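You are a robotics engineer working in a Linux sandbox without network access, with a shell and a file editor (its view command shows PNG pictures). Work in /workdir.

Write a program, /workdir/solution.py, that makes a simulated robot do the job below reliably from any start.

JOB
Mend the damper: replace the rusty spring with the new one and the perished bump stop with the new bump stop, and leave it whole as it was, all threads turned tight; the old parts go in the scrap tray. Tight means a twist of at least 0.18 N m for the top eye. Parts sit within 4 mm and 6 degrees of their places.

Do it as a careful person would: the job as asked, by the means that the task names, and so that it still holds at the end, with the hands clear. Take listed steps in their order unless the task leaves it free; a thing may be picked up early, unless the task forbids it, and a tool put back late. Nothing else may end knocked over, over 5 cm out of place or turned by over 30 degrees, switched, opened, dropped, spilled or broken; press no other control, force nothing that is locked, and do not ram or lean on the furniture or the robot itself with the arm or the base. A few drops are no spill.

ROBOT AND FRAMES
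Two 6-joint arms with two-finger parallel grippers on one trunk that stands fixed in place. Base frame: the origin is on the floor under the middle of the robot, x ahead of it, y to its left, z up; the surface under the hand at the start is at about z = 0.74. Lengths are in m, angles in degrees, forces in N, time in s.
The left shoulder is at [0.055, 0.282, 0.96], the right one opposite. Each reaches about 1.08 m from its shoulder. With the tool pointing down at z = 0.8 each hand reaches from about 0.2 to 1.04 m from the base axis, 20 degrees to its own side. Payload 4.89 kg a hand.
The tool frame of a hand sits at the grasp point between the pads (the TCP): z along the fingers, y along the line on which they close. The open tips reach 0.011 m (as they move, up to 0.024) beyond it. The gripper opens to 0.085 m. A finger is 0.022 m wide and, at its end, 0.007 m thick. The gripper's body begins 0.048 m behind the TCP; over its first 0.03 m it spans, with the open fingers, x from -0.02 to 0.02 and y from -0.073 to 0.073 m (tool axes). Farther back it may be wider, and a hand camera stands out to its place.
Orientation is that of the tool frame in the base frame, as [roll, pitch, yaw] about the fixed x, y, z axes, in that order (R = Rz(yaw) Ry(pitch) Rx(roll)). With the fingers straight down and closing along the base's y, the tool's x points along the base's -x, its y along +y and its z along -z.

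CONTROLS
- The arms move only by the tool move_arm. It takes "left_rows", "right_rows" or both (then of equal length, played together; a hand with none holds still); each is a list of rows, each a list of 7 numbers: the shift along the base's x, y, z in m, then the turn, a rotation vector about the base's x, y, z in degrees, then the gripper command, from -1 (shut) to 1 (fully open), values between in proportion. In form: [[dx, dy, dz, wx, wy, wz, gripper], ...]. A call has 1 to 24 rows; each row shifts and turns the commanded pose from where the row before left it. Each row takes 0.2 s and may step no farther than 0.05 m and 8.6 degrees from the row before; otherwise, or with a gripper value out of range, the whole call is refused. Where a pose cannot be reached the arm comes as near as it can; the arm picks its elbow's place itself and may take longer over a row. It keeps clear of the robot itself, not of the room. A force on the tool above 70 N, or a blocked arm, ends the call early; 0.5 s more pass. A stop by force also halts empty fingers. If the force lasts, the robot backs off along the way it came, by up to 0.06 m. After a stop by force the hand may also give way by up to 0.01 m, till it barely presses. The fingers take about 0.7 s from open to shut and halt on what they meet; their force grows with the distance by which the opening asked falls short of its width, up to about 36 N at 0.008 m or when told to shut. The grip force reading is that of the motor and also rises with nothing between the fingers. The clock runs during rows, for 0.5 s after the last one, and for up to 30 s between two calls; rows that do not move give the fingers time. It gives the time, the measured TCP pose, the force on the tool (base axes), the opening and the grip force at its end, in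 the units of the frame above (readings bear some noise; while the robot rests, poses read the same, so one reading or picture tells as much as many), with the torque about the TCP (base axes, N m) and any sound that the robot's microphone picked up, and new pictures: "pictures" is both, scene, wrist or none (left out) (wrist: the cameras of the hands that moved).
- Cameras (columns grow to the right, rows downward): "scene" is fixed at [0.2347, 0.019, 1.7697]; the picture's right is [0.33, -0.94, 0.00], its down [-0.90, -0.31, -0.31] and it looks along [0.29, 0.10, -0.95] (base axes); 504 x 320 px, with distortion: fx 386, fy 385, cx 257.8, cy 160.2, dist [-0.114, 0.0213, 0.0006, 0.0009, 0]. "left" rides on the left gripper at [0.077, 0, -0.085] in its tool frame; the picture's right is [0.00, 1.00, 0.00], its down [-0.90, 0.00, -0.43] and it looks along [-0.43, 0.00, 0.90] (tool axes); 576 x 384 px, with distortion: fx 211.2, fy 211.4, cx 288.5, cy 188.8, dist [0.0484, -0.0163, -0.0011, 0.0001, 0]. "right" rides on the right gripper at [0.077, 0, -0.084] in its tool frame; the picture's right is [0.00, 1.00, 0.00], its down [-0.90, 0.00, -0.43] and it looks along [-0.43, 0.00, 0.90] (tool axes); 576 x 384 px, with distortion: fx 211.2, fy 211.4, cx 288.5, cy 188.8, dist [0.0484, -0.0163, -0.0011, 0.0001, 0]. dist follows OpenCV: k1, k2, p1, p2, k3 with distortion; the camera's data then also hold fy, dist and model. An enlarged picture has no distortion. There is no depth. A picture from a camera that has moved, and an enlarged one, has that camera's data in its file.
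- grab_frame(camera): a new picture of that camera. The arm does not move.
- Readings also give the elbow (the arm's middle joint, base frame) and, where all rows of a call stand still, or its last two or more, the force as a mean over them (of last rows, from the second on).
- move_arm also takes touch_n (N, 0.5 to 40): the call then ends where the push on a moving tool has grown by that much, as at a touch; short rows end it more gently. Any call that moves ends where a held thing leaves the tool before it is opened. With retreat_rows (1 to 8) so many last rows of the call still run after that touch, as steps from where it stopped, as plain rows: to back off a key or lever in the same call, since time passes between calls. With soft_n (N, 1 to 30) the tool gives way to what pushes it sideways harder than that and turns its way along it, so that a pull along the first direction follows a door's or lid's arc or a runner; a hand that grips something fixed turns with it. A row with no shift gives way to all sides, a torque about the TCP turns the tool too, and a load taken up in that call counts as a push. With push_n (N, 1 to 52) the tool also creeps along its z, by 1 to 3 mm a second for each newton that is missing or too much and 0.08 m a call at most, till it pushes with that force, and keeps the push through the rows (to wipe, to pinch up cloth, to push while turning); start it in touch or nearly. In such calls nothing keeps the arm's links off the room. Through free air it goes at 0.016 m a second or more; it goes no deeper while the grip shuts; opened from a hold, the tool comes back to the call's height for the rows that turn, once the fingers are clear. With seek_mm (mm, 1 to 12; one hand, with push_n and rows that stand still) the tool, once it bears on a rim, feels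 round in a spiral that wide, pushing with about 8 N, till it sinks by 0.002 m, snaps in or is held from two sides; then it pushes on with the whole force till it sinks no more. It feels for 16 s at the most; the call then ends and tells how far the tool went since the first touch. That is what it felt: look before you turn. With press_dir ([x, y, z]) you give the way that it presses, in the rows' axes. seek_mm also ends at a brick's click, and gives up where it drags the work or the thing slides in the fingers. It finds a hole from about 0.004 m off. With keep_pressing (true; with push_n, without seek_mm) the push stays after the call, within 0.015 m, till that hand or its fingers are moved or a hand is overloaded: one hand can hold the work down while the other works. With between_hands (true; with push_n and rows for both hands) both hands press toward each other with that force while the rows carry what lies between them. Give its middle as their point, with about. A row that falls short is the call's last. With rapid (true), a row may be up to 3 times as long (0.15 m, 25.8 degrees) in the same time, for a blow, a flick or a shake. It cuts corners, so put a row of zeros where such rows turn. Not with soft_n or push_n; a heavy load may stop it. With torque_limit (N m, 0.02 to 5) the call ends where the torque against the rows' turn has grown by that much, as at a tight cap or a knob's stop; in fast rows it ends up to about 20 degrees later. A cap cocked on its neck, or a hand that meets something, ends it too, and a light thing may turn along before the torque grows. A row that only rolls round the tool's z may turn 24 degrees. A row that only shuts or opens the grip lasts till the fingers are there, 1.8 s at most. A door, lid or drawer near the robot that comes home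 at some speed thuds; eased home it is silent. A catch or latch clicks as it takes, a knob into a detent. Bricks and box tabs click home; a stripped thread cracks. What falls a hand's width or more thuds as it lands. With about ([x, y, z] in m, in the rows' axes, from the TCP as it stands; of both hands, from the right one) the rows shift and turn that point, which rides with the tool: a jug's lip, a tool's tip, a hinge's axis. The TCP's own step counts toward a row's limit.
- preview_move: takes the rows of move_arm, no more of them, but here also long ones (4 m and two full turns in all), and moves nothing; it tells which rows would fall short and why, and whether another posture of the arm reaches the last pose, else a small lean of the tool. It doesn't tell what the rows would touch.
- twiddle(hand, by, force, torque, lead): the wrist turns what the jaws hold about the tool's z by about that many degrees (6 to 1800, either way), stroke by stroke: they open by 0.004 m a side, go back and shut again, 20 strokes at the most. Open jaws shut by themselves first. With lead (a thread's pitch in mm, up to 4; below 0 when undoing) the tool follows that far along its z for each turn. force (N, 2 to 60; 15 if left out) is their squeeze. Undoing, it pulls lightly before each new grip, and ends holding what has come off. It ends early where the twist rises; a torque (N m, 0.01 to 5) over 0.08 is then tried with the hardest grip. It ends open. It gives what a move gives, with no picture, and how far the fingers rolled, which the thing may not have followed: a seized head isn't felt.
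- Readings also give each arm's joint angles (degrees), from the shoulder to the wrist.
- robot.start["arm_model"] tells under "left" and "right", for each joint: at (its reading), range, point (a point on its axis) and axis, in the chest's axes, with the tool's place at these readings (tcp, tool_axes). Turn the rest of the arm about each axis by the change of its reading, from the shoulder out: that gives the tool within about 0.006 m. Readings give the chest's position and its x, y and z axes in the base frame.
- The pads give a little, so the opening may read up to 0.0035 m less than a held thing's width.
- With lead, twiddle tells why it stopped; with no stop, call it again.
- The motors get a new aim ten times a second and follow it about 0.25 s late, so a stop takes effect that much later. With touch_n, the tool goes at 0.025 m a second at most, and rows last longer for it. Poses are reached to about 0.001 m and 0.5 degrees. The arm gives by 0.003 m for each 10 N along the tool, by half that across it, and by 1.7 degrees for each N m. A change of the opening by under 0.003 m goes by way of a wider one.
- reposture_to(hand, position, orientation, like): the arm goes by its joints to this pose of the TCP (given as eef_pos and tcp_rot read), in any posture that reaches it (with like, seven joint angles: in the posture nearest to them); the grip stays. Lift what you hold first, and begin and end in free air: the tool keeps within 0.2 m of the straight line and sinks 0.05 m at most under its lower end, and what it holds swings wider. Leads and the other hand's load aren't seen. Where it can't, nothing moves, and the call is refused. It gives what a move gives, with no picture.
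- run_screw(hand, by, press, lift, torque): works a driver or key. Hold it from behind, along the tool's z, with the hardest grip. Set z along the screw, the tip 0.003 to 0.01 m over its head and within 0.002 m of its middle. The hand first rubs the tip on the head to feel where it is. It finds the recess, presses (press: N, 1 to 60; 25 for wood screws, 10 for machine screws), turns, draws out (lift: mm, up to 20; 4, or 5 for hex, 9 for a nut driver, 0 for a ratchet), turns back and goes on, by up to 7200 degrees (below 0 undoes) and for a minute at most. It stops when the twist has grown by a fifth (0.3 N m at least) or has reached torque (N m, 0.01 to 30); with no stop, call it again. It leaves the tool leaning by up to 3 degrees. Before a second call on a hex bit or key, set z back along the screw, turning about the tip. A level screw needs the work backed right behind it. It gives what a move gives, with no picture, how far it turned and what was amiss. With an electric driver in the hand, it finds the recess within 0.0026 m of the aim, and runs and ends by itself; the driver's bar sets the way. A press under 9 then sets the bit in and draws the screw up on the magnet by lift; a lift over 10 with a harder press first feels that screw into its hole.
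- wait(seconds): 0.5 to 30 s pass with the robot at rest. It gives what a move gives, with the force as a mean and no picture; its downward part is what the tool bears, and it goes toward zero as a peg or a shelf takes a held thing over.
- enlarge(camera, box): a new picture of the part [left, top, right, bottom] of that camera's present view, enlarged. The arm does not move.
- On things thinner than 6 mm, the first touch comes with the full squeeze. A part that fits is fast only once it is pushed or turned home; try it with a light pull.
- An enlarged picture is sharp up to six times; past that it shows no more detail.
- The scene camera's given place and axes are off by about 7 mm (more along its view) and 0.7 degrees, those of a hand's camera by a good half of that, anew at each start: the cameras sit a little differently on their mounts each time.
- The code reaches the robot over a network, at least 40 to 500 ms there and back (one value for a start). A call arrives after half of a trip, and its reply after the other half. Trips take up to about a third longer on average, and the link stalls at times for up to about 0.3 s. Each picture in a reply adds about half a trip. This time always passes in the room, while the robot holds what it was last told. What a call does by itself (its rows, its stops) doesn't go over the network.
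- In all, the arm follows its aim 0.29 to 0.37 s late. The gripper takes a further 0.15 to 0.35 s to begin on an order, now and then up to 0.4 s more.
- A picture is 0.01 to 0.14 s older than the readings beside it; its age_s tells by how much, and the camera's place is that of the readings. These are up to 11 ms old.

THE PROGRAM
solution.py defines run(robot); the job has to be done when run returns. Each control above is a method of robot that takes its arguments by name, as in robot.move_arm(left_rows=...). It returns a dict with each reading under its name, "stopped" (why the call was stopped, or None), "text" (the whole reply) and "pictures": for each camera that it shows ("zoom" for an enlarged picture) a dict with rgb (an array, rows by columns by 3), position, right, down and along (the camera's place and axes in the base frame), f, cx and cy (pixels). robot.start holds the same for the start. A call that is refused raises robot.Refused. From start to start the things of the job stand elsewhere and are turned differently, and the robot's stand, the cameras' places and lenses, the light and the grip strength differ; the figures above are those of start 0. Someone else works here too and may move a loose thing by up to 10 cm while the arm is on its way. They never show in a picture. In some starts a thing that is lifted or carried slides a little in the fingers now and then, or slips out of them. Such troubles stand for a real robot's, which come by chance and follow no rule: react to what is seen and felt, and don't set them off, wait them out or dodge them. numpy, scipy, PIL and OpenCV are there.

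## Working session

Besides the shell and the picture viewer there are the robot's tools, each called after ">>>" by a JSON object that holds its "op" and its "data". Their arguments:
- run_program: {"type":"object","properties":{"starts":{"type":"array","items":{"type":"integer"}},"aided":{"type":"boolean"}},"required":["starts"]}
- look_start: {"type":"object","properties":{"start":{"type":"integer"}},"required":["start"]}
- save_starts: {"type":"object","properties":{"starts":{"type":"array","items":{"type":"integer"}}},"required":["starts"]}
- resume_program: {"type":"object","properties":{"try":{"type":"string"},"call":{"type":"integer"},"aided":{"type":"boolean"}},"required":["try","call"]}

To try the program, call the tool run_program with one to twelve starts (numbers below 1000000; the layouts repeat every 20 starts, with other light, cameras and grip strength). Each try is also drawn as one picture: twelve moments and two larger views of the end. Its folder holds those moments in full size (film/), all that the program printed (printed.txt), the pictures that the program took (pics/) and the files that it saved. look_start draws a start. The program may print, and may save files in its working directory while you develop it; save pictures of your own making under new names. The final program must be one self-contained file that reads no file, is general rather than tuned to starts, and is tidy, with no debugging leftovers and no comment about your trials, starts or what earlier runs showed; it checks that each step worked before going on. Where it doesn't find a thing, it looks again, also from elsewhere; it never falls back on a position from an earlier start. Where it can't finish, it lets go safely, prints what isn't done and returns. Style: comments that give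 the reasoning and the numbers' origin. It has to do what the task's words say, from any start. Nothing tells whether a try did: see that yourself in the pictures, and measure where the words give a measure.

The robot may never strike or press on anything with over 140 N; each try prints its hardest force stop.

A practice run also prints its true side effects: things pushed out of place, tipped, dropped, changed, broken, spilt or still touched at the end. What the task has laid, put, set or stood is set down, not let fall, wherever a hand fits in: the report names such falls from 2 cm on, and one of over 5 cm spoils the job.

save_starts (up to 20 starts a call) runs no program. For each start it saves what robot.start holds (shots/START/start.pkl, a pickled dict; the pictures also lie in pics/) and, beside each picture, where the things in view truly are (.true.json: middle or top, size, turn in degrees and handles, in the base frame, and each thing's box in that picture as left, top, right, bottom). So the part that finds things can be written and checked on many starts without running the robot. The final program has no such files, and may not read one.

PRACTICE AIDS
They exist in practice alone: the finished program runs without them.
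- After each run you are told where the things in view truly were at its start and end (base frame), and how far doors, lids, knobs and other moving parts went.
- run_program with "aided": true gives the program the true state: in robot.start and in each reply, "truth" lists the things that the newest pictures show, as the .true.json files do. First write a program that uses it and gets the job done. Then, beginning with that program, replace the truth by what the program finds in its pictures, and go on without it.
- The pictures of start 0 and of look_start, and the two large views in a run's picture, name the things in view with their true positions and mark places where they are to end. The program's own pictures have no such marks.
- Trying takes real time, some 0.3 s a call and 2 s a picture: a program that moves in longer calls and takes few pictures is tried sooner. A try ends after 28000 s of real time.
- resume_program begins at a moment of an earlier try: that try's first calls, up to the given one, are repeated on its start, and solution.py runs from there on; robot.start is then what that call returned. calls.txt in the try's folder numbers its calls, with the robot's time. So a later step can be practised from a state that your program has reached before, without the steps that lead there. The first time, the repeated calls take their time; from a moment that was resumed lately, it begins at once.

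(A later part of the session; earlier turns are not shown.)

```bash
cd /workdir; cat src/a_geometry.py
```

```text
"""Mend the damper: exchange its spring and its bump stop.

The card behind the damper gives the stack on the rod, from below: bump stop, spring, spring
guide, shroud, top eye. The right hand unscrews the eye and stands eye, shroud and guide on the
bench; the left hand lays the two old parts in the tray; the right hand stacks everything up again
and screws the eye tight.

Things are found by fitting their outline to the pixels of their colour in the hand cameras'
pictures. Nothing is taken to be where it was left: each part is looked at before it is gripped,
and looked at or felt after it is let go.

Lengths are in m and angles in degrees, unless a comment says mm.
"""
import heapq
import itertools
from dataclasses import dataclass
from functools import partial

import cv2
import numpy as np
from scipy import ndimage
from scipy.optimize import least_squares, minimize
from scipy.spatial import KDTree
from scipy.spatial.transform import Rotation


class Trouble(Exception):
    """The job cannot go on; the message says why."""


class Setback(Trouble):
    """A step has failed, but may be tried again."""


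class NoRoom(Setback):
    """This hand cannot get at the part."""


# --------------------------------------------------------------------------------------------
# Geometry
# --------------------------------------------------------------------------------------------

UP = np.array([0.0, 0.0, 1.0])
SIDES = 24          # corners of a round outline
BENCH = 0.74        # its stated height
TRAY_FLOOR = 0.004  # over the bench
ROD_TOP = 0.199     # over the bench
SLIDE = 0.03        # allowed for a part that has slid down in the fingers
MOVED = 0.13        # someone may move a loose thing by 0.1, and it may topple


def euler(yaw, pitch=0.0, spin=0.0):
    return Rotation.from_euler("ZYZ", [yaw, pitch, spin], degrees=True).as_matrix()


def aim(yaw, tilt=0.0):
    """Tool axes with level jaws; the fingers lean from straight down toward `yaw` by `tilt`."""
    return euler(yaw, -tilt) @ np.diag([-1.0, 1.0, -1.0])


def heading(yaw):
    return euler(yaw)[:, 0]


def axis_of(pose):
    return euler(*pose[3:5])[:, 2]


def wrap(angle, period=360.0):
    return (angle + period / 2) % period - period / 2


def apart(a, b):
    """Level distance of two points."""
    return float(np.hypot(a[0] - b[0], a[1] - b[1]))


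def lathe(*profile):
    """Points of a convex round piece from its (height, radius) pairs in mm."""
    return slab(*[(z, radius, radius, radius) for z, radius in profile])


def slab(*profile):
    """Points of a convex piece from its (height, half length, half width, corner radius) in mm."""
    angles = (np.arange(SIDES) + 0.5) * 2 * np.pi / SIDES
    return np.array([[np.sign(np.cos(a)) * (x - corner) + corner * np.cos(a),
                      np.sign(np.sin(a)) * (y - corner) + corner * np.sin(a), z]
                     for z, x, y, corner in profile for a in angles]) / 1000


def walls(piece):
    """Points about 6 mm apart on the side walls of a piece."""
    rings = piece.reshape(-1, SIDES, 3)
    rings = np.linspace(rings, np.roll(rings, 1, axis=1), 32, axis=2).reshape(len(rings), -1, 3)
    points = np.linspace(rings[1:], rings[:-1], 24).reshape(-1, 3)
    return points[np.unique(np.round(points / 0.006), axis=0, return_index=True)[1]]


@dataclass(eq=False)
class Thing:
    """A rigid thing. Its pose is [x, y, z of its middle, yaw, pitch, spin], or None if unknown."""
    name: str
    colour: str
    pieces: list            # convex point sets, z along the thing's axis
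    width: float = 0.0      # across the jaws
    seat: float = 0.0       # height of its foot over the bench when it is on the damper
    hold: float = 0.0       # height of the TCP over its foot in the grip from above
    rests: tuple = ()       # the (pitch, spin) pairs in which it can lie, besides standing
    keyed: bool = False     # its yaw matters
    worn: bool = False      # it goes in the tray, whichever way up
    probe: float = None     # an opening in which the fingertips bear on its top but not on its foot

    def __post_init__(self):
        self.pose = None
        self.up = UP            # the way in which its top is known to point; zeros after a tumble
        self.height = max(piece[:, 2].max() for piece in self.pieces)
        self.pieces = [piece - UP * self.height / 2 for piece in self.pieces]
        self.radius = max(np.hypot(piece[:, 0], piece[:, 1]).max() for piece in self.pieces)
        self.skin = np.vstack([walls(piece) for piece in self.pieces])

    def placed(self, pose):
        turn = euler(*pose[3:])
        return [piece @ turn.T + pose[:3] for piece in self.pieces]

    def skin_at(self, pose):
        return self.skin @ euler(*pose[3:]).T + pose[:3]

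    def spans(self, places, margin=0.0):
        """Whether the places lie within the box that the thing covers on the bench."""
        if self.pose is None:
            return False
        turn = euler(self.pose[3])[:2, :2]
        outline, local = np.vstack(self.placed(self.pose))[:, :2] @ turn, np.asarray(places)[..., :2] @ turn
        return np.all((outline.min(0) - margin < local) & (local < outline.max(0) + margin), axis=-1)

    def resting(self, place, floor, yaw=0.0, pitch=0.0, spin=0.0):
        """The pose over `place` in which its lowest point is at the height `floor`."""
        pose = np.array([place[0], place[1], 0.0, yaw, pitch, spin])
        pose[2] = floor - np.vstack(self.placed(pose))[:, 2].min()
        return pose


def make_parts():
    """The loose parts. Outlines and seats are measured in side views of the damper.

    The grips are deep, so that a part may slide a little; the fingertips, which reach 22 to 24 mm
    beyond the TCP, stay just clear of what it rests on. The eye is held by its two flats.
    """
    stop = [lathe((0, 11), (6.8, 11), (8.6, 9.6)), lathe((8.6, 9.6), (10.8, 10.5), (15.3, 10.5), (20, 7.4))]
    spring = lathe((0, 17.5), (118, 17.5))
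    ring = lathe((-9, 13.5), (9, 13.5))[:, [0, 2, 1]] + UP * 0.0285
    on_side, upside_down = (90, 0), (180, 0)
    return (
        Thing("top eye", "steel", [lathe((0, 11.5), (3, 11.5)), lathe((3, 8), (17, 8)), ring],
              0.018, 0.1915, 0.030, ((86, 0), (94, 90)), keyed=True),
        Thing("shroud", "blue", [lathe((0, 22), (72, 22), (76, 20.5), (77.5, 17))],
              0.044, 0.114, 0.056, (on_side, upside_down), probe=0.0),
        Thing("spring guide", "cream", [lathe((0, 12), (8, 12)), lathe((8, 18), (17, 18))],
              0.036, 0.172, 0.031, (on_side, upside_down, (53, 0)), probe=0.031),
        Thing("rusty spring", "rust", [spring], 0.035, 0.062, 0.098, (on_side,), worn=True),
        Thing("old bump stop", "brown", stop, 0.022, 0.135, 0.026, (on_side,), worn=True),
        Thing("new spring", "steel", [spring], 0.035, 0.062, 0.098, (on_side,)),
        Thing("new bump stop", "orange", stop, 0.022, 0.135, 0.026, (on_side, upside_down)),
    )


def make_fixtures():
    """The tray; the base plate; and the bare damper: clevis and spring seat, body, rod, two bolts."""
    tray = Thing("scrap tray", "yellow", [slab((0, 103, 53, 10), (30, 105, 55, 10))], keyed=True)
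    plate = Thing("base plate", "red", [slab((0, 49, 39, 1), (6, 49, 39, 1))])
    bolts = [lathe((6, 8), (13, 8)) + [x, 0, 0] for x in (-0.0375, 0.0375)]
    damper = Thing("damper", "steel", [lathe((0, 26), (62, 21)), lathe((62, 12), (135, 12)),
                                       lathe((135, 4), (1000 * ROD_TOP, 4)), *bolts])
    return tray, plate, damper


def fingertip(opening):
    """How far the fingertips reach beyond the TCP; the linkage draws them back as it opens."""
    return np.interp(opening, [0.022, 0.036, 0.044, 0.065, 0.085],
                     [0.0239, 0.0229, 0.0221, 0.0176, 0.0107])


def finger_outline(opening):
    """Convex pieces, in tool axes, that cover the fingers as their own camera sees them."""
    tip, inner = fingertip(opening), opening / 2 - 0.001
    pieces = [np.array(list(itertools.product((-0.03, 0.03), (-0.08, 0.08), (-0.052, -0.07))))]
    for side in (-1, 1):
        sections = [[[x, side * y, z] for x in (-half, half) for y in (near, far)]
                    for half, near, far, z in (
                        (0.012, inner, inner + 0.010, tip + 0.001),
                        (0.014, inner, inner + 0.018, tip - 0.037),
                        (0.021, 0.005, max(inner + 0.041, 0.06), -0.062))]
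        pieces += [np.vstack(sections[:2]), np.vstack(sections[1:])]
    return pieces


def hand_clearance(points, place, axes, opening):
    """The least distance of the hand from the points, at `place` and on its way straight down."""
    tip, half = fingertip(opening), opening / 2
    boxes = np.array([      # x from, x to, half of y, z from, z to, in tool axes
        (-0.011, 0.011, half + 0.008, -0.015, tip),                 # fingertips and what is between
        (-0.013, 0.013, half + 0.017, -0.030, tip - 0.018),         # roots of the fingers
        (-0.020, 0.020, half + 0.032, -0.050, tip - 0.036),         # links
        (-0.020, 0.020, 0.062 + 0.13 * opening, -0.095, -0.045),    # knuckles and palm
        (-0.040, 0.040, 0.050, -0.190, -0.080),                     # body
        (-0.058, 0.000, 0.012, -0.190, -0.080),                     # the bulge opposite the camera
        (0.030, 0.097, 0.030, -0.125, -0.076),                      # camera
        (-0.050, 0.050, 0.050, -0.300, -0.190)])                    # flange
    low = np.c_[boxes[:, 0], -boxes[:, 2], boxes[:, 3]][:, None]
    high = np.c_[boxes[:, 1], boxes[:, 2], boxes[:, 4]][:, None]
    least = np.inf
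    for height in (0, 0.02, 0.05, 0.09, 0.14):
        local = (points[points[:, 2] > place[2] + height - 0.04] - place - UP * height) @ axes
        least = np.maximum(low - local, local - high).max(axis=2).min(initial=least)
    return least
```

```bash
cd /workdir; cat src/b_vision.py
```

```text
# --------------------------------------------------------------------------------------------
# Seeing
# --------------------------------------------------------------------------------------------

# Colours are told by log(red / green) and log(blue / green), which shade hardly changes. Each
# camera is first balanced so that the green mat has this colour.
MAT_RGB = np.array([55.0, 70.0, 56.0])
SEEN = 0.45     # least quality of a true fit: those reach 0.6 to 0.95, chance ones under 0.35
FAINT = 0.27    # the same for a thing that is small in the picture, or mirrors the bench


def ramp(value, low, high):
    return np.clip((value - low) / (high - low), 0, 1)


def chroma(rgb):
    logs = np.log(rgb.astype(np.float32) + 8)       # the offset keeps grain out of the dark
    return logs[..., 0] - logs[..., 1], logs[..., 2] - logs[..., 1]


def colour_share(rgb, colour):
    """From 0 to 1, how well each pixel has the colour; the bounds lie between the materials."""
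    red, blue = chroma(rgb)
    bright = rgb.max(axis=-1)

    def near(red0, blue0, reach):
        return ramp(np.hypot(red - red0, blue - blue0), reach + 0.025, reach - 0.025)

    if colour == "blue":
        return ramp(red, -0.26, -0.36) * ramp(blue, 0.03, 0.13)
    if colour == "orange":
        glaring = ramp(red, 0.16, 0.22) * ramp(blue, -0.38, -0.46) * ramp(bright, 150, 180)    # red is clipped
        return np.maximum(ramp(red, 0.30, 0.42) * ramp(-blue - 0.5 * red, 0.0, 0.12), glaring)
    if colour == "yellow":
        return ramp(-blue - red, 0.20, 0.32) * ramp(red, -0.05, 0.03) * ramp(red, 0.42, 0.32)
    if colour == "rust":
        return ramp(red, 0.22, 0.30) * ramp(-blue - 0.3 * red, 0.0, 0.06) * ramp(-blue - red, 0.1, 0.0)
    if colour == "brown":
        return np.maximum(near(0.18, -0.25, 0.12), near(0.17, -0.38, 0.1))      # also blurred with the tray
    if colour == "cream":
        return near(0.02, -0.10, 0.11) * ramp(bright, 70, 100)
    if colour == "steel":
        return near(0.0, -0.03, 0.13) * ramp(bright, 20, 40)
    # Bare bench: the green mat, the wood or the blue mat.
    return np.maximum.reduce([near(-0.21, -0.19, 0.11), near(0.17, -0.21, 0.11), near(-0.17, 0.19, 0.1)])


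def thing_share(view, thing):
    """How well each pixel suits a thing. The old stop has the colour of the wood, and steel that of
    the grey mat: on such a ground only shading and shadow tell, by being a sixth darker or lighter."""
    share = colour_share(view.rgb, thing.colour) * view.seen
    if thing.colour not in ("brown", "steel"):
        return share
    size = view.pixels(thing.radius)
    ground = ndimage.maximum_filter(ndimage.uniform_filter(share, 4 * size) > 0.85, 5 * size)
    light = np.log(view.rgb.sum(axis=2) + 24)
    mean = ndimage.uniform_filter(share * light, 8 * size) / (ndimage.uniform_filter(share, 8 * size) + 1e-3)
    contrast = ndimage.uniform_filter(share * np.minimum(np.abs(light - mean), 0.25), size)
    return np.where(ground, ramp(contrast, 0.14, 0.18), share)


def camera_axes(picture):
    axes = np.column_stack([picture["right"], picture["down"], picture["along"]])
    return Rotation.from_matrix(axes).as_matrix()


def camera_matrix(picture):
    """cx and cy count from the picture's corner, OpenCV from the middle of the first pixel."""
    return np.array([[picture["f"], 0, picture["cx"] - 0.5],
                     [0, picture.get("fy", picture["f"]), picture["cy"] - 0.5], [0, 0, 1.0]])


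class View:
    """An undistorted, colour-balanced picture with the corrected place of its camera."""

    def __init__(self, picture, mount, fingers=()):
        axes = camera_axes(picture)
        self.axes = axes @ Rotation.from_rotvec(mount[:3]).as_matrix()
        self.origin = np.asarray(picture["position"]) + axes @ mount[3:6]
        self.matrix = camera_matrix(picture)
        self.rgb = (picture["rgb"] * mount[6:]).astype(np.float32)
        self.seen = np.ones(self.rgb.shape[:2], np.float32)
        if picture.get("dist") is not None:
            self.rgb, self.seen = (cv2.undistort(image, self.matrix, np.asarray(picture["dist"]))
                                   for image in (self.rgb, self.seen))
        self.seen = (self.seen > 0.99) & ~self.outline(fingers)

    def project(self, points):
        local = (np.asarray(points) - self.origin) @ self.axes @ self.matrix.T
        return np.clip(local[..., :2] / np.maximum(local[..., 2:], 1e-3), -5000, 5000)

    def on_level(self, columns, rows, z):
        """Where the rays of these pixels meet the height z."""
        rays = np.stack([columns, rows, np.ones_like(rows)], -1) @ (self.axes @ np.linalg.inv(self.matrix)).T
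        return self.origin + rays * (z - self.origin[2]) / np.minimum(rays[..., 2:], -1e-3)

    def scale(self, point):
        """Pixels per metre at a point."""
        return self.matrix[0, 0] / max((point[:3] - self.origin) @ self.axes[:, 2], 0.02)

    def pixels(self, length):
        """About how many pixels a length on the bench takes in the middle of the picture."""
        return int(length * self.scale(self.on_level(*np.divide(self.seen.shape[::-1], 2), BENCH))) + 1

    def cover(self, pieces, margin=2):
        """A window round the pieces, the share of each of its pixels that they cover, their area."""
        hulls = [cv2.convexHull(self.project(piece).astype(np.float32))[:, 0] for piece in pieces
                 if ((piece - self.origin) @ self.axes[:, 2]).max() > 0.01]
        if not hulls:
            return np.s_[:0, :0], np.zeros((0, 0)), 1.0
        corners = np.vstack(hulls)
        size = self.seen.shape[::-1]
        low = np.clip(corners.min(0).astype(int) - margin, 0, size)
        high = np.clip(corners.max(0).astype(int) + margin + 1, 0, size)
        share = np.zeros((high - low)[::-1], np.uint8)
        for hull in hulls if share.size else ():
            cv2.fillConvexPoly(share, np.round((hull - low) * 16).astype(np.int32), 255, cv2.LINE_AA, 4)
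        area = cv2.contourArea(cv2.convexHull(corners))
        return np.s_[low[1]:high[1], low[0]:high[0]], share / np.float32(255), max(area, 1.0)

    def outline(self, pieces):
        mask = np.zeros(self.seen.shape, bool)
        window, share, _ = self.cover(pieces)
        mask[window] = share > 0
        return mask

    def sample(self, image, points):
        """The image's values at these points in space; 0 outside the picture."""
        pixels = self.project(points)
        return ndimage.map_coordinates(image.astype(np.float32), [pixels[..., 1], pixels[..., 0]], order=0)


def find_mount(pictures):
    """A hand camera's mount from pictures at several hand poses, and the points that they show.

    The stated mount is off by several mm, while the holes have 0.5 mm of play. With the right
    correction the two rays to each matched feature meet. The mount is returned as a rotation
    vector, a shift and the gains that balance the colours.
    """
    sift = cv2.SIFT_create(contrastThreshold=0.02)
    features = []
    for picture in pictures:
        keys, descriptors = sift.detectAndCompute(cv2.cvtColor(picture["rgb"], cv2.COLOR_RGB2GRAY), None)
        if len(keys) < 20:
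            raise Trouble("a hand camera shows nothing")
        # OpenCV's SIFT puts its points a quarter of a pixel too far right and down.
        pixels = np.array([key.pt for key in keys]) - 0.25
        flat = cv2.undistortPoints(pixels[:, None], camera_matrix(picture), np.asarray(picture["dist"]))
        features.append((np.c_[flat[:, 0], np.ones(len(keys))], descriptors))
    pairs = []
    for i, j in itertools.combinations(range(len(pictures)), 2):
        for best, second in cv2.BFMatcher().knnMatch(features[i][1], features[j][1], k=2):
            a, b = features[i][0][best.queryIdx], features[j][0][best.trainIdx]
            if best.distance < 0.8 * second.distance and np.linalg.norm(a - b) > 0.02:   # not on a finger
                pairs.append((i, j, a, b))
    if len(pairs) < 100:
        raise Trouble("a hand camera's pictures have too little in common")
    first, second, first_ray, second_ray = map(np.array, zip(*pairs))
    axes = np.array([camera_axes(picture) for picture in pictures])
    origins = np.array([picture["position"] for picture in pictures])

    def rays(mount):
        turned, moved = axes @ Rotation.from_rotvec(mount[:3]).as_matrix(), origins + axes @ mount[3:]
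        return (moved[first], np.einsum("nij,nj->ni", turned[first], first_ray),
                moved[second], np.einsum("nij,nj->ni", turned[second], second_ray))

    def miss(mount):
        """By how many pixels each pair of rays fails to meet."""
        p, u, q, v = rays(mount)
        across_u, across_v = np.cross(q - p, u), np.cross(q - p, v)
        return pictures[0]["f"] * (u * across_v).sum(1) / np.sqrt((across_u ** 2 + across_v ** 2).sum(1))

    mount, spread = np.zeros(6), np.repeat([0.007, 0.004], 3)     # the stated 0.4 degrees and 4 mm
    for gate in (10, 3, 1):                                       # pixels; drops the false matches
        good = np.abs(miss(mount)) < gate
        mount = least_squares(lambda m: np.r_[miss(m)[good], 0.1 * m / spread], mount,
                              loss="cauchy", f_scale=gate / 4, x_scale=spread).x
    p, u, q, v = (array[good] for array in rays(mount))
    normal = np.cross(u, v)
    sine = np.linalg.norm(normal, axis=1)
    points = p + u * ((np.cross(q - p, v) * normal).sum(1) / sine ** 2)[:, None]

    pixels = np.vstack([picture["rgb"].reshape(-1, 3) for picture in pictures])
    red, blue = chroma(pixels)
    mat = pixels[(red < -0.08) & (blue < -0.05) & (pixels[:, 1] > 30)]
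    gains = MAT_RGB / np.median(mat, axis=0) if len(mat) > 5000 else np.ones(3)
    return np.r_[mount, gains], points[sine > 0.15]               # near-parallel rays give no depth


class Evidence:
    """What some views say about the pose of one thing. `hidden` masks, per view, other things."""

    def __init__(self, thing, views, hidden=None):
        self.thing, self.views = thing, views
        self.valid = [view.seen if hidden is None else view.seen & ~hidden(view) for view in views]
        self.share = [thing_share(view, thing) * valid for view, valid in zip(views, self.valid)]

    def score(self, pose, areas):
        # Glints, holes and the gaps of a coil take a third of a part's pixels, while its colour
        # is rare outside: so a patch is worth covering from a share of 0.35 on.
        total = 0.0
        pieces = self.thing.placed(pose)
        for view, share, valid, area in zip(self.views, self.share, self.valid, areas):
            window, cover, _ = view.cover(pieces)
            total += ((share[window] - 0.35 * valid[window]) * cover).sum() / area
        return total

    def areas(self, pose):
        return [view.cover(self.thing.placed(pose))[2] for view in self.views]

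    def settle(self, pose, pull=0.0):
        """The best pose near `pose` for a thing on a level: its place and, where that shows, its yaw.
        `pull` is the score that a step of 4 mm or 12 degrees away from `pose` has to earn."""
        shows_yaw = self.thing.keyed or pose[4] % 180
        steps = np.diag([0.004, 0.004, 0, 12, 0, 0])[[0, 1, 3] if shows_yaw else [0, 1]]
        areas, mix = self.areas(pose), np.zeros(len(steps))
        for size in (1.0, 0.3):                     # a second, smaller simplex undoes a collapse
            simplex = np.vstack([mix, mix + size * np.eye(len(steps))])
            mix = minimize(lambda mix: pull * mix @ mix - self.score(pose + mix @ steps, areas), mix,
                           method="Nelder-Mead", options=dict(initial_simplex=simplex, xatol=0.02, fatol=1e-3)).x
        return pose + mix @ steps

    def quality(self, pose, unseen=0.0):
        """The colour's share inside the outline less that in a 4 mm band round it."""
        marks = []
        for view, share, valid in zip(self.views, self.share, self.valid):
            band = int(0.004 * view.scale(pose)) + 2
            window, cover, area = view.cover(self.thing.placed(pose), band)
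            inside = (cover > 0.5) & valid[window]
            if inside.sum() > 0.25 * area:
                around = (ndimage.distance_transform_edt(cover < 0.1) < band) & (cover < 0.1) & valid[window]
                marks.append(share[window][inside].mean() - share[window][around].sum() / max(around.sum(), 1))
        return float(np.mean(marks)) if marks else unseen

    def blobs(self, z):
        """Places at height z of the patches of the colour that are about the thing's size."""
        size = 2 * self.thing.radius
        for view, share in zip(self.views, self.share):
            solid = ndimage.binary_closing(ndimage.uniform_filter(share, 3) > 0.5, iterations=2)
            _, _, stats, centres = cv2.connectedComponentsWithStats(solid.astype(np.uint8))
            for (column, row), pixels in zip(centres[1:], stats[1:, cv2.CC_STAT_AREA]):
                place = view.on_level(column, row, z)
                area = pixels / view.scale(place) ** 2
                if 0.15 * size * min(size, self.thing.height) < area < 4 * size * max(size, self.thing.height):
                    yield place

    def search(self, places, floor, rests=(), allowed=lambda pose: True):
        """Resting poses near the places, each with its quality, the best first.

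        `floor` gives the height of the level under a place; `rests` are tried besides standing.
        """
        found = []
        for pitch, spin in ((0, 0), *rests):
            yaws = range(0, 360, 30) if pitch % 180 else range(0, 180, 30) if self.thing.keyed else [0]
            guesses = [self.thing.resting(place, floor(place), yaw, pitch, spin)
                       for place in places for yaw in yaws]
            guesses.sort(key=lambda guess: -self.score(guess, self.areas(guess)))
            tried = []
            for guess in guesses:
                fresh = all(apart(guess, other) > 0.012 or abs(wrap(guess[3] - other[3])) > 75 for other in tried)
                if len(tried) < 5 and fresh and allowed(guess):
                    tried.append(guess)
                    pose = self.settle(guess)
                    if allowed(pose):
                        # Things mostly stand, and a small one looks much the same whichever way is up.
                        found.append((pose, self.quality(pose) - (0.03 if pitch else 0)))
        return sorted(found, key=lambda entry: -entry[1])
```

```bash
cd /workdir; cat src/c_hand.py
```

```text
# --------------------------------------------------------------------------------------------
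# One hand
# --------------------------------------------------------------------------------------------

WRIST = 0.242       # from the TCP back to where the last two joints' axes meet
ARM_RADIUS = 0.07   # covers the housings of the wrist's joints
TILTS = (-60, 45)   # beyond these the hand's body or its camera meets the bench before a short part


@dataclass
class Grip:
    """A pose of the hand at a part, with the opening in which it comes or leaves."""
    place: np.ndarray
    yaw: float
    tilt: float
    opening: float
    cost: float = 0.0       # the clearance that is worth giving up to avoid it
    plain: bool = True      # the part can be delivered in this grip
    down_tilt: float = 0.0  # the tilt at which the part is to be set down again
    down_yaw: float = 90.0  # and the best yaw for that

    @property
    def axes(self):
        return aim(self.yaw, self.tilt)


class Load:
    """A part as it sits in the fingers."""

    def __init__(self, part, grip):
        self.part, self.grip = part, grip
        self.pieces = [(piece - grip.place) @ grip.axes for piece in part.placed(part.pose)]
        self.middle = (part.pose[:3] - grip.place) @ grip.axes
        self.up = part.up @ grip.axes
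        self.skin = (part.skin_at(part.pose) - grip.place) @ grip.axes
        self.length = np.linalg.norm(self.skin, axis=1).max()      # how far it may hang under the TCP

    def release(self, spot, floor, yaw, cost=0.0):
        """The grip in which its middle is over `spot` and it rests at the height `floor`."""
        axes = aim(yaw, self.grip.down_tilt)
        place = np.r_[spot[:2] - axes[:2] @ self.middle, floor - (np.vstack(self.pieces) @ axes[2]).min()]
        return Grip(place, yaw, self.grip.down_tilt, self.grip.opening - 0.004, cost)


class Hand:
    """Moves are planned from the last reading, so small errors of the arm do not add up."""

    def __init__(self, robot, side, bench):
        self.robot, self.side, self.bench = robot, side, bench
        self.mirror = 1 if side == "right" else -1
        self.shoulder = np.array([0.055, -0.282 * self.mirror])
        # The last joint's +-175 degrees leave these yaws anywhere over this part of the bench.
        self.least_yaw, self.most_yaw = sorted((-120 * self.mirror, 168 * self.mirror))
        self.mount = np.r_[np.zeros(6), np.ones(3)]
        self.reference = None   # one calibrated view, with the hand's place and axes then
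        self.axis = None        # the damper's axis as this arm reads it
        self.load = None
        self.model = {name: np.array(value) for name, value in robot.start["arm_model"][side].items()}
        self.note(robot.start)
        self.opening = self.width

    # ---- Moving ----

    @property
    def cruise(self):
        """The height at which the fingers pass over the eye, and their load over the rod."""
        return self.bench.z + max(0.28, ROD_TOP + 0.01 + SLIDE + (self.load.length if self.load else 0))

    def note(self, reply):
        self.place = np.array(reply[self.side + "_eef_pos"])
        self.axes = Rotation.from_euler("xyz", reply[self.side + "_tcp_rot"], degrees=True).as_matrix()
        self.width = reply[self.side + "_grip_width"]
        self.twist = reply[self.side + "_torque"][2]
        middle = (self.least_yaw + self.most_yaw) / 2
        self.yaw = middle + wrap(np.degrees(np.arctan2(-self.axes[0, 1], self.axes[1, 1])) - middle)
        self.tilt = np.degrees(np.arctan2(self.axes[:, 2] @ heading(self.yaw), -self.axes[2, 2]))

    def yaws(self, yaw=0.0, period=15):
        """The yaws within the wrist's range that differ from `yaw` by a multiple of `period`."""
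        return np.arange(self.least_yaw + (yaw - self.least_yaw) % period, self.most_yaw, period)

    def with_jaws(self, rows):
        command = min(1.0, 2 * self.opening / 0.085 - 1)
        return {self.side + "_rows": [[*map(float, row), float(command)] for row in rows]}

    def play(self, rows, **options):
        """Run rows of shifts and turns. True if a touch or a torque limit ended them."""
        for first in range(0, len(rows), 24):
            reply = self.robot.move_arm(**self.with_jaws(rows[first:first + 24]), **options)
            self.note(reply)
            stopped = reply["stopped"] or ""
            if self.load and ("left the tool" in stopped or self.width < 0.012):    # no part is that thin
                part, self.load = self.load.part, None
                raise Setback(f"the {part.name} slipped out of the fingers")
            if stopped and (not options or "passed its limit" in stopped):
                raise Setback(f"the {self.side} hand was stopped: {stopped}")
            if stopped:
                return True
        return False

    def rows_through(self, poses, step, turn):
        """Rows from here through the poses (place, yaw, tilt), with the jaws level all the way."""
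        rows, axes = [], self.axes
        poses = [np.r_[pose] for pose in ((self.place, self.yaw, self.tilt), *poses)]
        for start, end in zip(poses, poses[1:]):
            change = end - start
            count = int(max(np.linalg.norm(change[:3]) / step, np.linalg.norm(change[3:]) / turn)) + 1
            for pose in np.linspace(start, end, count + 1)[1:]:
                before, axes = axes, aim(*pose[3:])
                turned = Rotation.from_matrix(axes @ before.T).as_rotvec(degrees=True)
                rows.append(np.r_[change[:3] / count, turned])
        return rows

    def above(self, place, z):
        """The point at height z nearest to a place that the arm reaches with the fingers down."""
        reach = 0.77 - 0.45 * (z - 1.02)        # from the joints' ranges, less a margin
        way = place[:2] - self.shoulder
        return np.r_[self.shoulder + way * min(1, reach / np.linalg.norm(way)), z]

    def serves(self, place):
        """Whether the hand gets over a place with ease, and without crowding the other arm."""
        return apart(self.above(place, self.cruise), place) < 0.001 and place[1] * self.mirror < 0.2

    def route(self, place, yaw, tilt):
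        """Up to the cruising height, across with the fingers down, and only there into the tilt."""
        z = self.cruise
        return [(np.r_[self.place[:2], max(z, self.place[2])], self.yaw, self.tilt),
                (self.above(self.place, max(z, self.place[2])), self.yaw, 0),
                (self.above(place, z), yaw, 0), (np.r_[place[:2], z], yaw, tilt)]

    def go(self, place, yaw, tilt=0.0, by=()):
        """Move through free air; a last, still row lets the arm catch up."""
        for poses in (by, ()):
            self.play(self.rows_through([*poses, (place, yaw, tilt)], 0.04, 7) + [np.zeros(6)])
            if np.linalg.norm(self.place - place) < 0.006 and np.hypot(self.yaw - yaw, self.tilt - tilt) < 3:
                return
        raise Setback(f"the {self.side} hand cannot reach {np.round(place, 3).tolist()}")

    def travel(self, place, yaw, tilt=0.0):
        """Go to the cruising height over a place."""
        *by, end = self.route(place, yaw, tilt)
        self.go(*end, by=by)

    def rest(self):
        """Go beside the job, clear of the other arm."""
        place = [0.36, -0.46 * self.mirror]
        if apart(self.place, place) > 0.01:
            self.travel(place, 0)

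    def can_reach(self, grip):
        if apart(grip.place - 0.2 * grip.axes[:, 2], self.shoulder) > 0.87:     # the wrist is too far
            return False
        poses = self.route(grip.place, grip.yaw, grip.tilt) + [(grip.place, grip.yaw, grip.tilt)]
        return "fall short" not in self.robot.preview_move(**self.with_jaws(self.rows_through(poses, 0.2, 45)))["text"]

    def arm_clearance(self, points, grip):
        """The least distance of the forearm and the wrist from the points, with the hand in a grip."""
        model = self.model
        back = np.array([[0], [WRIST]])

        def chain(turns):
            """The joints, the TCP and the middle of the wrist after these turns, in radians."""
            joints = np.vstack([model["point"], model["tcp"] - back * model["tool_axes"][2]])
            for number in reversed(range(len(turns))):
                turn = Rotation.from_rotvec(turns[number] * model["axis"][number])
                joints[number + 1:] = turn.apply(joints[number + 1:] - joints[number]) + joints[number]
            return joints + self.robot.start["chest position"]

        goal = grip.place - back * grip.axes[:, 2]
        turns = least_squares(lambda turns: np.r_[(chain(turns)[-2:] - goal).ravel(), 1e-3 * turns], np.zeros(6)).x
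        joints = chain(turns)[[3, 4, 5, -1]]        # from the elbow on
        middles = np.linspace(joints[:-1], joints[1:], 20).reshape(-1, 3)
        return KDTree(middles).query(points)[0].min() - ARM_RADIUS

    def settle(self, place, yaw, tilt=0.0):
        """Work off the arm's backlash; the gain under 1 keeps it from hunting."""
        for _ in range(3):
            turn = Rotation.from_matrix(aim(yaw, tilt) @ self.axes.T).as_rotvec(degrees=True)
            if np.abs(place - self.place).max() < 0.0005 and np.abs(turn).max() < 0.4:
                return
            self.play([0.7 * np.r_[place - self.place, turn]])

    def to_height(self, z, step=0.04, **options):
        """Move straight up or down. True if a touch ended it."""
        count = int(abs(z - self.place[2]) / step) + 1
        return self.play([np.r_[UP * (z - self.place[2]) / count, 0, 0, 0]] * count, **options)

    def feel_to(self, z, force=3):
        """The same, slowly; 3 N is five times the noise of the force reading."""
        return self.to_height(z, 0.005, touch_n=force)

    def lift(self, z):
        """Slowly up. False if it is held back again and again by 15 N."""
        return not all(self.feel_to(z, 15) for _ in range(3))

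    def roll(self, angle, rise=0.0, step=22.5, **options):
        """Turn a hand that points down by `angle` of yaw. True if the torque limit ended it."""
        count = int(abs(angle) / step) + 1
        return self.play([np.r_[UP * rise, -self.axes[:, 2] * angle] / count] * count, **options)

    def seek(self):
        """Feel round for the hole with the part that bears on a rim."""
        self.play([np.zeros(6)] * 3, push_n=8, seek_mm=5)

    def jaws(self, opening):
        """Set the opening; 0 grips. Opening lets go of the load."""
        self.opening = opening
        if opening:
            self.load = None
        self.play([np.zeros(6)])

    # ---- Looking ----

    def in_front(self):
        """The fingers and their load, which hide the bench from the camera."""
        pieces = finger_outline(self.width) + (self.load.pieces if self.load else [])
        return [piece @ self.axes.T + self.place for piece in pieces]

    def calibrate(self, centre):
        """Six looks at a place, turned about all three axes so that each error of the mount shows.
        Returns the views, and the points in space that they share."""
        shots = []
        self.travel(centre - [0.04, 0, 0], 0)
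        for x, y, z, yaw, tilt in ((-0.05, 0, 0.38, 0, 0), (-0.06, 0.08, 0.31, -10, 20),
                                   (-0.04, 0.05, 0.32, -65, 0), (-0.05, 0, 0.31, 0, -18),
                                   (-0.04, -0.06, 0.32, 65, 0), (-0.06, -0.1, 0.31, 10, 20)):
            self.go(centre + [x, y * self.mirror, z], yaw * self.mirror, tilt)
            shots.append((self.robot.grab_frame(camera=self.side)["pictures"][self.side], self.in_front()))
        self.mount, points = find_mount([picture for picture, _ in shots])
        views = [View(picture, self.mount, fingers) for picture, fingers in shots]
        self.reference = (views[-1], self.place, self.axes)
        return views, points

    def look(self, box=None):
        """The camera's whole view, or a box of it enlarged."""
        if box is None:
            picture = self.robot.grab_frame(camera=self.side)["pictures"][self.side]
        else:
            picture = self.robot.enlarge(camera=self.side, box=box)["pictures"]["zoom"]
        return View(picture, self.mount, self.in_front())

    def look_at(self, place, reach):
        """A view enlarged so far that the ball of this reach round a place fills it."""
        view, origin, axes = self.reference
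        ball = place[:3] + reach * np.array([euler(yaw, pitch)[:, 2] for yaw in range(0, 360, 30) for pitch in (60, 90)])
        size = np.array(view.seen.shape[::-1])
        pixels = np.clip(view.project((ball - self.place) @ self.axes @ axes.T + origin), 0, size)
        half = size / 2 * max((np.ptp(pixels, axis=0) / size).max(), 1 / 6)     # sharp up to six times
        middle = np.clip((pixels.min(0) + pixels.max(0)) / 2, half, size - half)
        return self.look([int(round(edge)) for edge in np.r_[middle - half, middle + half]])

    def look_closely(self, thing):
        return self.look_at(thing.pose, np.hypot(thing.radius, thing.height / 2) + 0.015)

    def vantage_points(self, place):
        """Go to two poses, a quarter turn apart, from which a place lies clear of the fingers."""
        for yaw in sorted((-45, 45), key=lambda yaw: abs(yaw - self.yaw)):
            spot = np.maximum(place[:2] - 0.03 * heading(yaw)[:2], [0.33, -1])
            self.travel(self.above(spot, self.cruise), yaw)
            yield

    # ---- Gripping ----

    def grips_on(self, part):
        """The ways to take a loose part. In any but a plain one it has to be set down again first."""
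        yaw, pitch, spin = part.pose[3:]
        pinch = part.pose[:3] + axis_of(part.pose) * (min(part.hold, 0.7 * part.height) - part.height / 2)
        skin = part.skin_at(part.pose)
        floor = np.vstack(part.placed(part.pose))[:, 2].min()
        is_round = pitch % 180 == 0 and not part.keyed
        for turned, tilt in itertools.product(self.yaws(0 if is_round else yaw), range(-45, 46, 15)):
            axes = aim(turned, tilt)
            if pitch == 0 and tilt == 0:
                place = np.r_[pinch[:2], floor + part.hold]
            else:
                place = pinch - 0.012 * axes[:, 2]
                tips = fingertip(part.width) * -axes[2, 2] + 0.011 * abs(axes[2, 0])
                place[2] = max(place[2], floor + 0.002 + tips)
            local = (skin - place) @ axes
            width = 2 * np.abs(local[np.abs(local[:, 0]) < 0.02, 1]).max(initial=0.009)
            to_foot = 0 if is_round else wrap(turned - yaw - 180)
            cost, plain, down_tilt, down_yaw = self.sequel(part, to_foot, tilt)
            for room in (0.022, 0.012):
                if width + room < 0.085:
                    extra = (0.022 - room) / 4 + 2e-5 * abs(turned - self.yaw) + 3e-5 * abs(tilt)
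                    yield Grip(place, turned, tilt, width + room, cost + extra, plain, down_tilt, down_yaw)

    def sequel(self, part, to_foot, tilt):
        """What a grip is good for, as the last four fields of a Grip. `to_foot` is the angle between
        the hand's heading and the way in which a lying part's foot points."""
        pitch, skew = part.pose[4], abs(wrap(to_foot, 180))
        square = skew < 1
        if part.worn and (square or part.height < 0.03) or square and pitch == tilt == 0:
            return 0.0, True, tilt, 90 * self.mirror
        if pitch == 0:
            return 0.008 + 1e-4 * min(skew, 90 - skew), False, tilt, 90 * self.mirror
        # Heading for its foot, the hand rights a part by tilting back; heading for its top, forward.
        # What is upside down is laid on its side, and righted at the next grip.
        upright = tilt - pitch if abs(to_foot) < 90 else tilt + pitch
        down_tilt = np.clip(upright, *TILTS)
        if square and (abs(upright - down_tilt) < 5 or pitch == 180 and tilt == 30):
            # Tilted far, the arm reaches the bench only with the fingers pointing away from the robot.
            return 0.008 + 3e-5 * abs(upright - down_tilt), False, down_tilt, 160 * self.mirror * (down_tilt < 0)
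        # Otherwise it is laid down as it is, in the open, with its foot pointing away.
        return 0.02 + 1e-4 * min(skew, 90 - skew), False, tilt, 90 * round(to_foot / 90)
```

```bash
cd /workdir; cat src/d_bench.py
```

```text
# --------------------------------------------------------------------------------------------
# What is where
# --------------------------------------------------------------------------------------------

class Bench:
    """The things of the job with their poses, and the obstacles round them."""

    def __init__(self):
        self.z = BENCH          # set by touch before anything is gripped
        self.parts = make_parts()
        self.tray, self.plate, self.damper = make_fixtures()
        self.card = None        # its face as x = card @ (1, y, height over the bench)
        self.first_views = []   # the bench as it was at the start, less the loose things of this job
        self.clutter = self.open_cells = np.zeros((0, 2))
        self.failed = []        # grips that met something or missed

    def known(self, but=None):
        return [thing for thing in (*self.parts, self.tray, self.plate, self.damper)
                if thing.pose is not None and thing is not but]

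    def loose(self):
        return [thing for thing in self.known() if thing is self.tray or not self.on_rod(thing)]

    def under(self, place):
        return np.r_[place[:2], self.z]

    def seated(self, part, yaw=0.0):
        return part.resting(self.damper.pose, self.z + part.seat, yaw)

    def on_rod(self, part):
        return part.pose is not None and apart(part.pose, self.damper.pose) < 0.005

    def in_tray(self, part):
        return self.tray.spans(part.skin_at(part.pose), 0.002).all()

    def floor(self, place):
        return self.z + (TRAY_FLOOR if self.tray.spans(place) else self.plate.height if self.plate.spans(place) else 0)

    def behind_card(self, points):
        if self.card is None:
            return np.zeros(np.shape(points)[:-1], bool)
        return points[..., 0] > self.card[0] + self.card[1] * points[..., 1]

    # ---- Finding things ----

    def evidence(self, thing, views):
        """The views' evidence on a thing, less the card and the other things, which may hide it or
        look like it. Tray and plate do neither."""
        others = [piece for other in self.known(thing) if other not in (self.tray, self.plate)
                  for piece in other.placed(other.pose)]

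        def hidden(view):
            rows, columns = np.indices(view.seen.shape)
            with_shadows = ndimage.maximum_filter(view.outline(others), view.pixels(0.01))
            return with_shadows | self.behind_card(view.on_level(columns, rows, self.z))

        return Evidence(thing, views, hidden)

    def poses(self, evidence, places):
        """Poses near the places, with their qualities, but none of what was there from the start."""
        thing = evidence.thing
        before = Evidence(thing, self.first_views)

        def allowed(pose):
            # A part's two ends look much alike, so what is known of them outweighs the pictures.
            return (apart(pose, self.damper.pose) > 0.028 and axis_of(pose) @ thing.up > -0.5
                    and before.quality(pose) < 0.25)

        return evidence.search(places, (lambda _: self.z) if thing is self.tray else self.floor, thing.rests, allowed)

    def candidates(self, thing, views, near, reach, least):
        """The likely poses of a loose thing within reach of a place, one for each spot."""
        evidence = self.evidence(thing, views)
        heights = {thing.height / 2, thing.radius} if thing.rests else {thing.height / 2}
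        places = [place for height in heights for place in evidence.blobs(self.z + height)
                  if apart(place, near) < reach]
        found = []
        for pose, quality in self.poses(evidence, places):
            if quality > least and all(apart(pose, other) > 0.025 for other in found):
                found.append(pose)
        return found

    def verify(self, thing, views):
        """Fit a thing afresh, in any way that it can rest, where it should be. False if it isn't there."""
        found = self.poses(self.evidence(thing, views), [thing.pose])
        if not found or found[0][1] < SEEN or apart(found[0][0], thing.pose) > 0.02:
            return False
        thing.pose = found[0][0]
        thing.up = axis_of(thing.pose) * (axis_of(thing.pose) @ thing.up > 0.7)
        return True

    def in_place(self, thing, views):
        """False if the views speak against a thing being where it was last seen."""
        evidence = self.evidence(thing, views)
        pose = evidence.settle(thing.pose, pull=0.02)
        return apart(pose, thing.pose) < 0.006 and evidence.quality(pose, unseen=1.0) > FAINT

    def doubtful(self, views, place, but=None):
        """The loose things round a place that seem to have been moved."""
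        return [thing for thing in self.loose() if thing is not but
                and apart(thing.pose, place) < 0.16 + thing.radius and not self.in_place(thing, views)]

    def refresh(self, views, place):
        """Follow the things round a place that a falling part has pushed or toppled."""
        for thing in self.doubtful(views, place):
            thing.pose = next(iter(self.candidates(thing, views, thing.pose, MOVED, SEEN)), thing.pose)

    # ---- The surroundings ----

    def fit_card(self, points):
        """The plane through the calibration's points behind the damper."""
        x, y, z = (points - self.under(self.damper.pose)).T
        points = points[(x > 0.08) & (np.abs(y) < 0.25) & (z > 0.02) & (z < 0.3)]
        if len(points) > 50:
            terms = np.c_[np.ones(len(points)), points[:, 1], points[:, 2] - self.z]
            self.card = np.linalg.lstsq(terms, points[:, 0], rcond=None)[0]
            for scale in (0.02, 0.003):
                self.card = least_squares(lambda card: terms @ card - points[:, 0], self.card,
                                          loss="cauchy", f_scale=scale).x

    def map_clutter(self, views):
        """Note the places that no view shows as bare bench and no known thing accounts for."""
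        steps = np.arange(-0.6, 0.6, 0.005)
        cells = np.stack(np.meshgrid(steps, steps, [0.0]), -1)[:, :, 0] + self.under(self.damper.pose)
        bare = np.any([view.sample(colour_share(view.rgb, "bare") * view.seen, cells) > 0.5 for view in views], 0)
        for thing in (*self.loose(), self.plate):
            bare |= thing.spans(cells, 0.008)
        # Seams and the mats' edges are thinner than two cells; of the rest the rims are enough.
        blocked = ndimage.binary_opening(~bare, np.ones((2, 2)))
        self.clutter = cells[blocked & ~ndimage.binary_erosion(blocked)][:, :2]
        self.open_cells = cells[~blocked][:, :2]
        for view in views:
            view.seen &= ~view.outline([piece for thing in self.known(self.damper) if thing is not self.plate
                                        for piece in thing.placed(thing.pose)])
        self.first_views = views

    def obstacles(self, but, around):
        """Points on everything within the hand's sweep round a place, except one thing."""
        groups = [thing.skin_at(thing.pose) for thing in self.known(but)]
        # The loose things of the neighbouring jobs are up to 35 mm high.
        groups += [np.c_[self.clutter, np.full(len(self.clutter), self.z + height)] for height in (0.008, 0.03)]
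        if self.card is not None:
            y, z = (axis.ravel() for axis in np.meshgrid(self.damper.pose[1] + np.arange(-0.3, 0.3, 0.012),
                                                         np.arange(0, 0.27, 0.012)))
            groups.append(np.c_[self.card[0] + self.card[1] * y + self.card[2] * z, y, self.z + z])
        points = np.vstack(groups)
        return points[np.hypot(*(points[:, :2] - around[:2]).T) < 0.45]

    def way_out(self, part):
        """The yaw in which a step of 30 mm gains a part the most room."""
        obstacles = KDTree(self.obstacles(part, part.pose))
        skin = part.skin_at(part.pose)
        return min(range(0, 360, 15),
                   key=lambda yaw: np.exp(-obstacles.query(skin + 0.03 * heading(yaw))[0] / 0.02).sum())

    def free_spots(self, load, hands):
        """Four new places for a load that these hands reach, on the first one's side, the roomiest first."""
        spots = self.open_cells[::3]
        x, y = (spots - self.damper.pose[:2]).T
        spots = spots[(-0.2 < x) & (x < 0.08) & (np.abs(y) < 0.28) & (y * hands[0].mirror < 0.05)]
        spots = spots[[all(hand.serves(spot) for hand in hands) and self.floor(spot) == self.z for spot in spots]]
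        room = KDTree(self.obstacles(load.part, self.damper.pose)[:, :2]).query(spots)[0]
        # 0.09 of room lets the hand down at any yaw, 0.15 also tilted; beyond that, near the damper
        # and far from the bench's front edge is better.
        enough = 0.09 if load.grip.plain else 0.15
        x, y = (spots - self.damper.pose[:2]).T
        chosen = [load.grip.place]
        for spot in spots[np.argsort(0.1 * (np.hypot(x, y) - np.minimum(x, 0)) - np.minimum(room, enough))]:
            if len(chosen) < 5 and all(apart(spot, other) > 0.05 for other in chosen):
                chosen.append(spot)
        return chosen[1:]

    def choose(self, hand, part, grips):
        """The cheapest of the grips that has room for the hand and its load and is within reach."""
        grips = sorted(grips, key=lambda grip: grip.cost)
        points = self.obstacles(part, grips[0].place) if grips else None

        def mark(grip):
            """Lower is better. 15 mm is all the room that is of use; with none, a guarded try is
            the last resort. Each failure at a place asks for more room there."""
            near = points[np.hypot(*(points - grip.place)[:, :2].T) < 0.3]
            room = min(0.015, hand_clearance(near, grip.place, grip.axes, grip.opening))
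            if hand.load:
                shadow = KDTree((hand.load.skin @ grip.axes.T + grip.place)[:, :2])
                room = shadow.query(near[:, :2], distance_upper_bound=0.02)[0].min(initial=room + 0.003) - 0.003
            failures = [abs(grip.yaw - bad.yaw) + 2 * abs(grip.tilt - bad.tilt) < 25
                        for bad in self.failed if apart(bad.place, grip.place) < 0.02]
            if room < 0.005 * len(failures) - 0.004:
                return np.inf
            return grip.cost - room + 0.05 * (room < 0.001) + 0.005 * len(failures) + 0.03 * sum(failures)

        # A grip's mark is never below its cost less 0.015, so most need not be worked out.
        queue = [(grip.cost - 0.015, number, False) for number, grip in enumerate(grips)]
        while queue:
            value, number, worked_out = heapq.heappop(queue)
            if not worked_out:
                heapq.heappush(queue, (mark(grips[number]), number, True))
            elif value < np.inf and hand.arm_clearance(points, grips[number]) > 0 and hand.can_reach(grips[number]):
                return grips[number]
        raise NoRoom(f"the {hand.side} hand has no room for the {part.name}")
```

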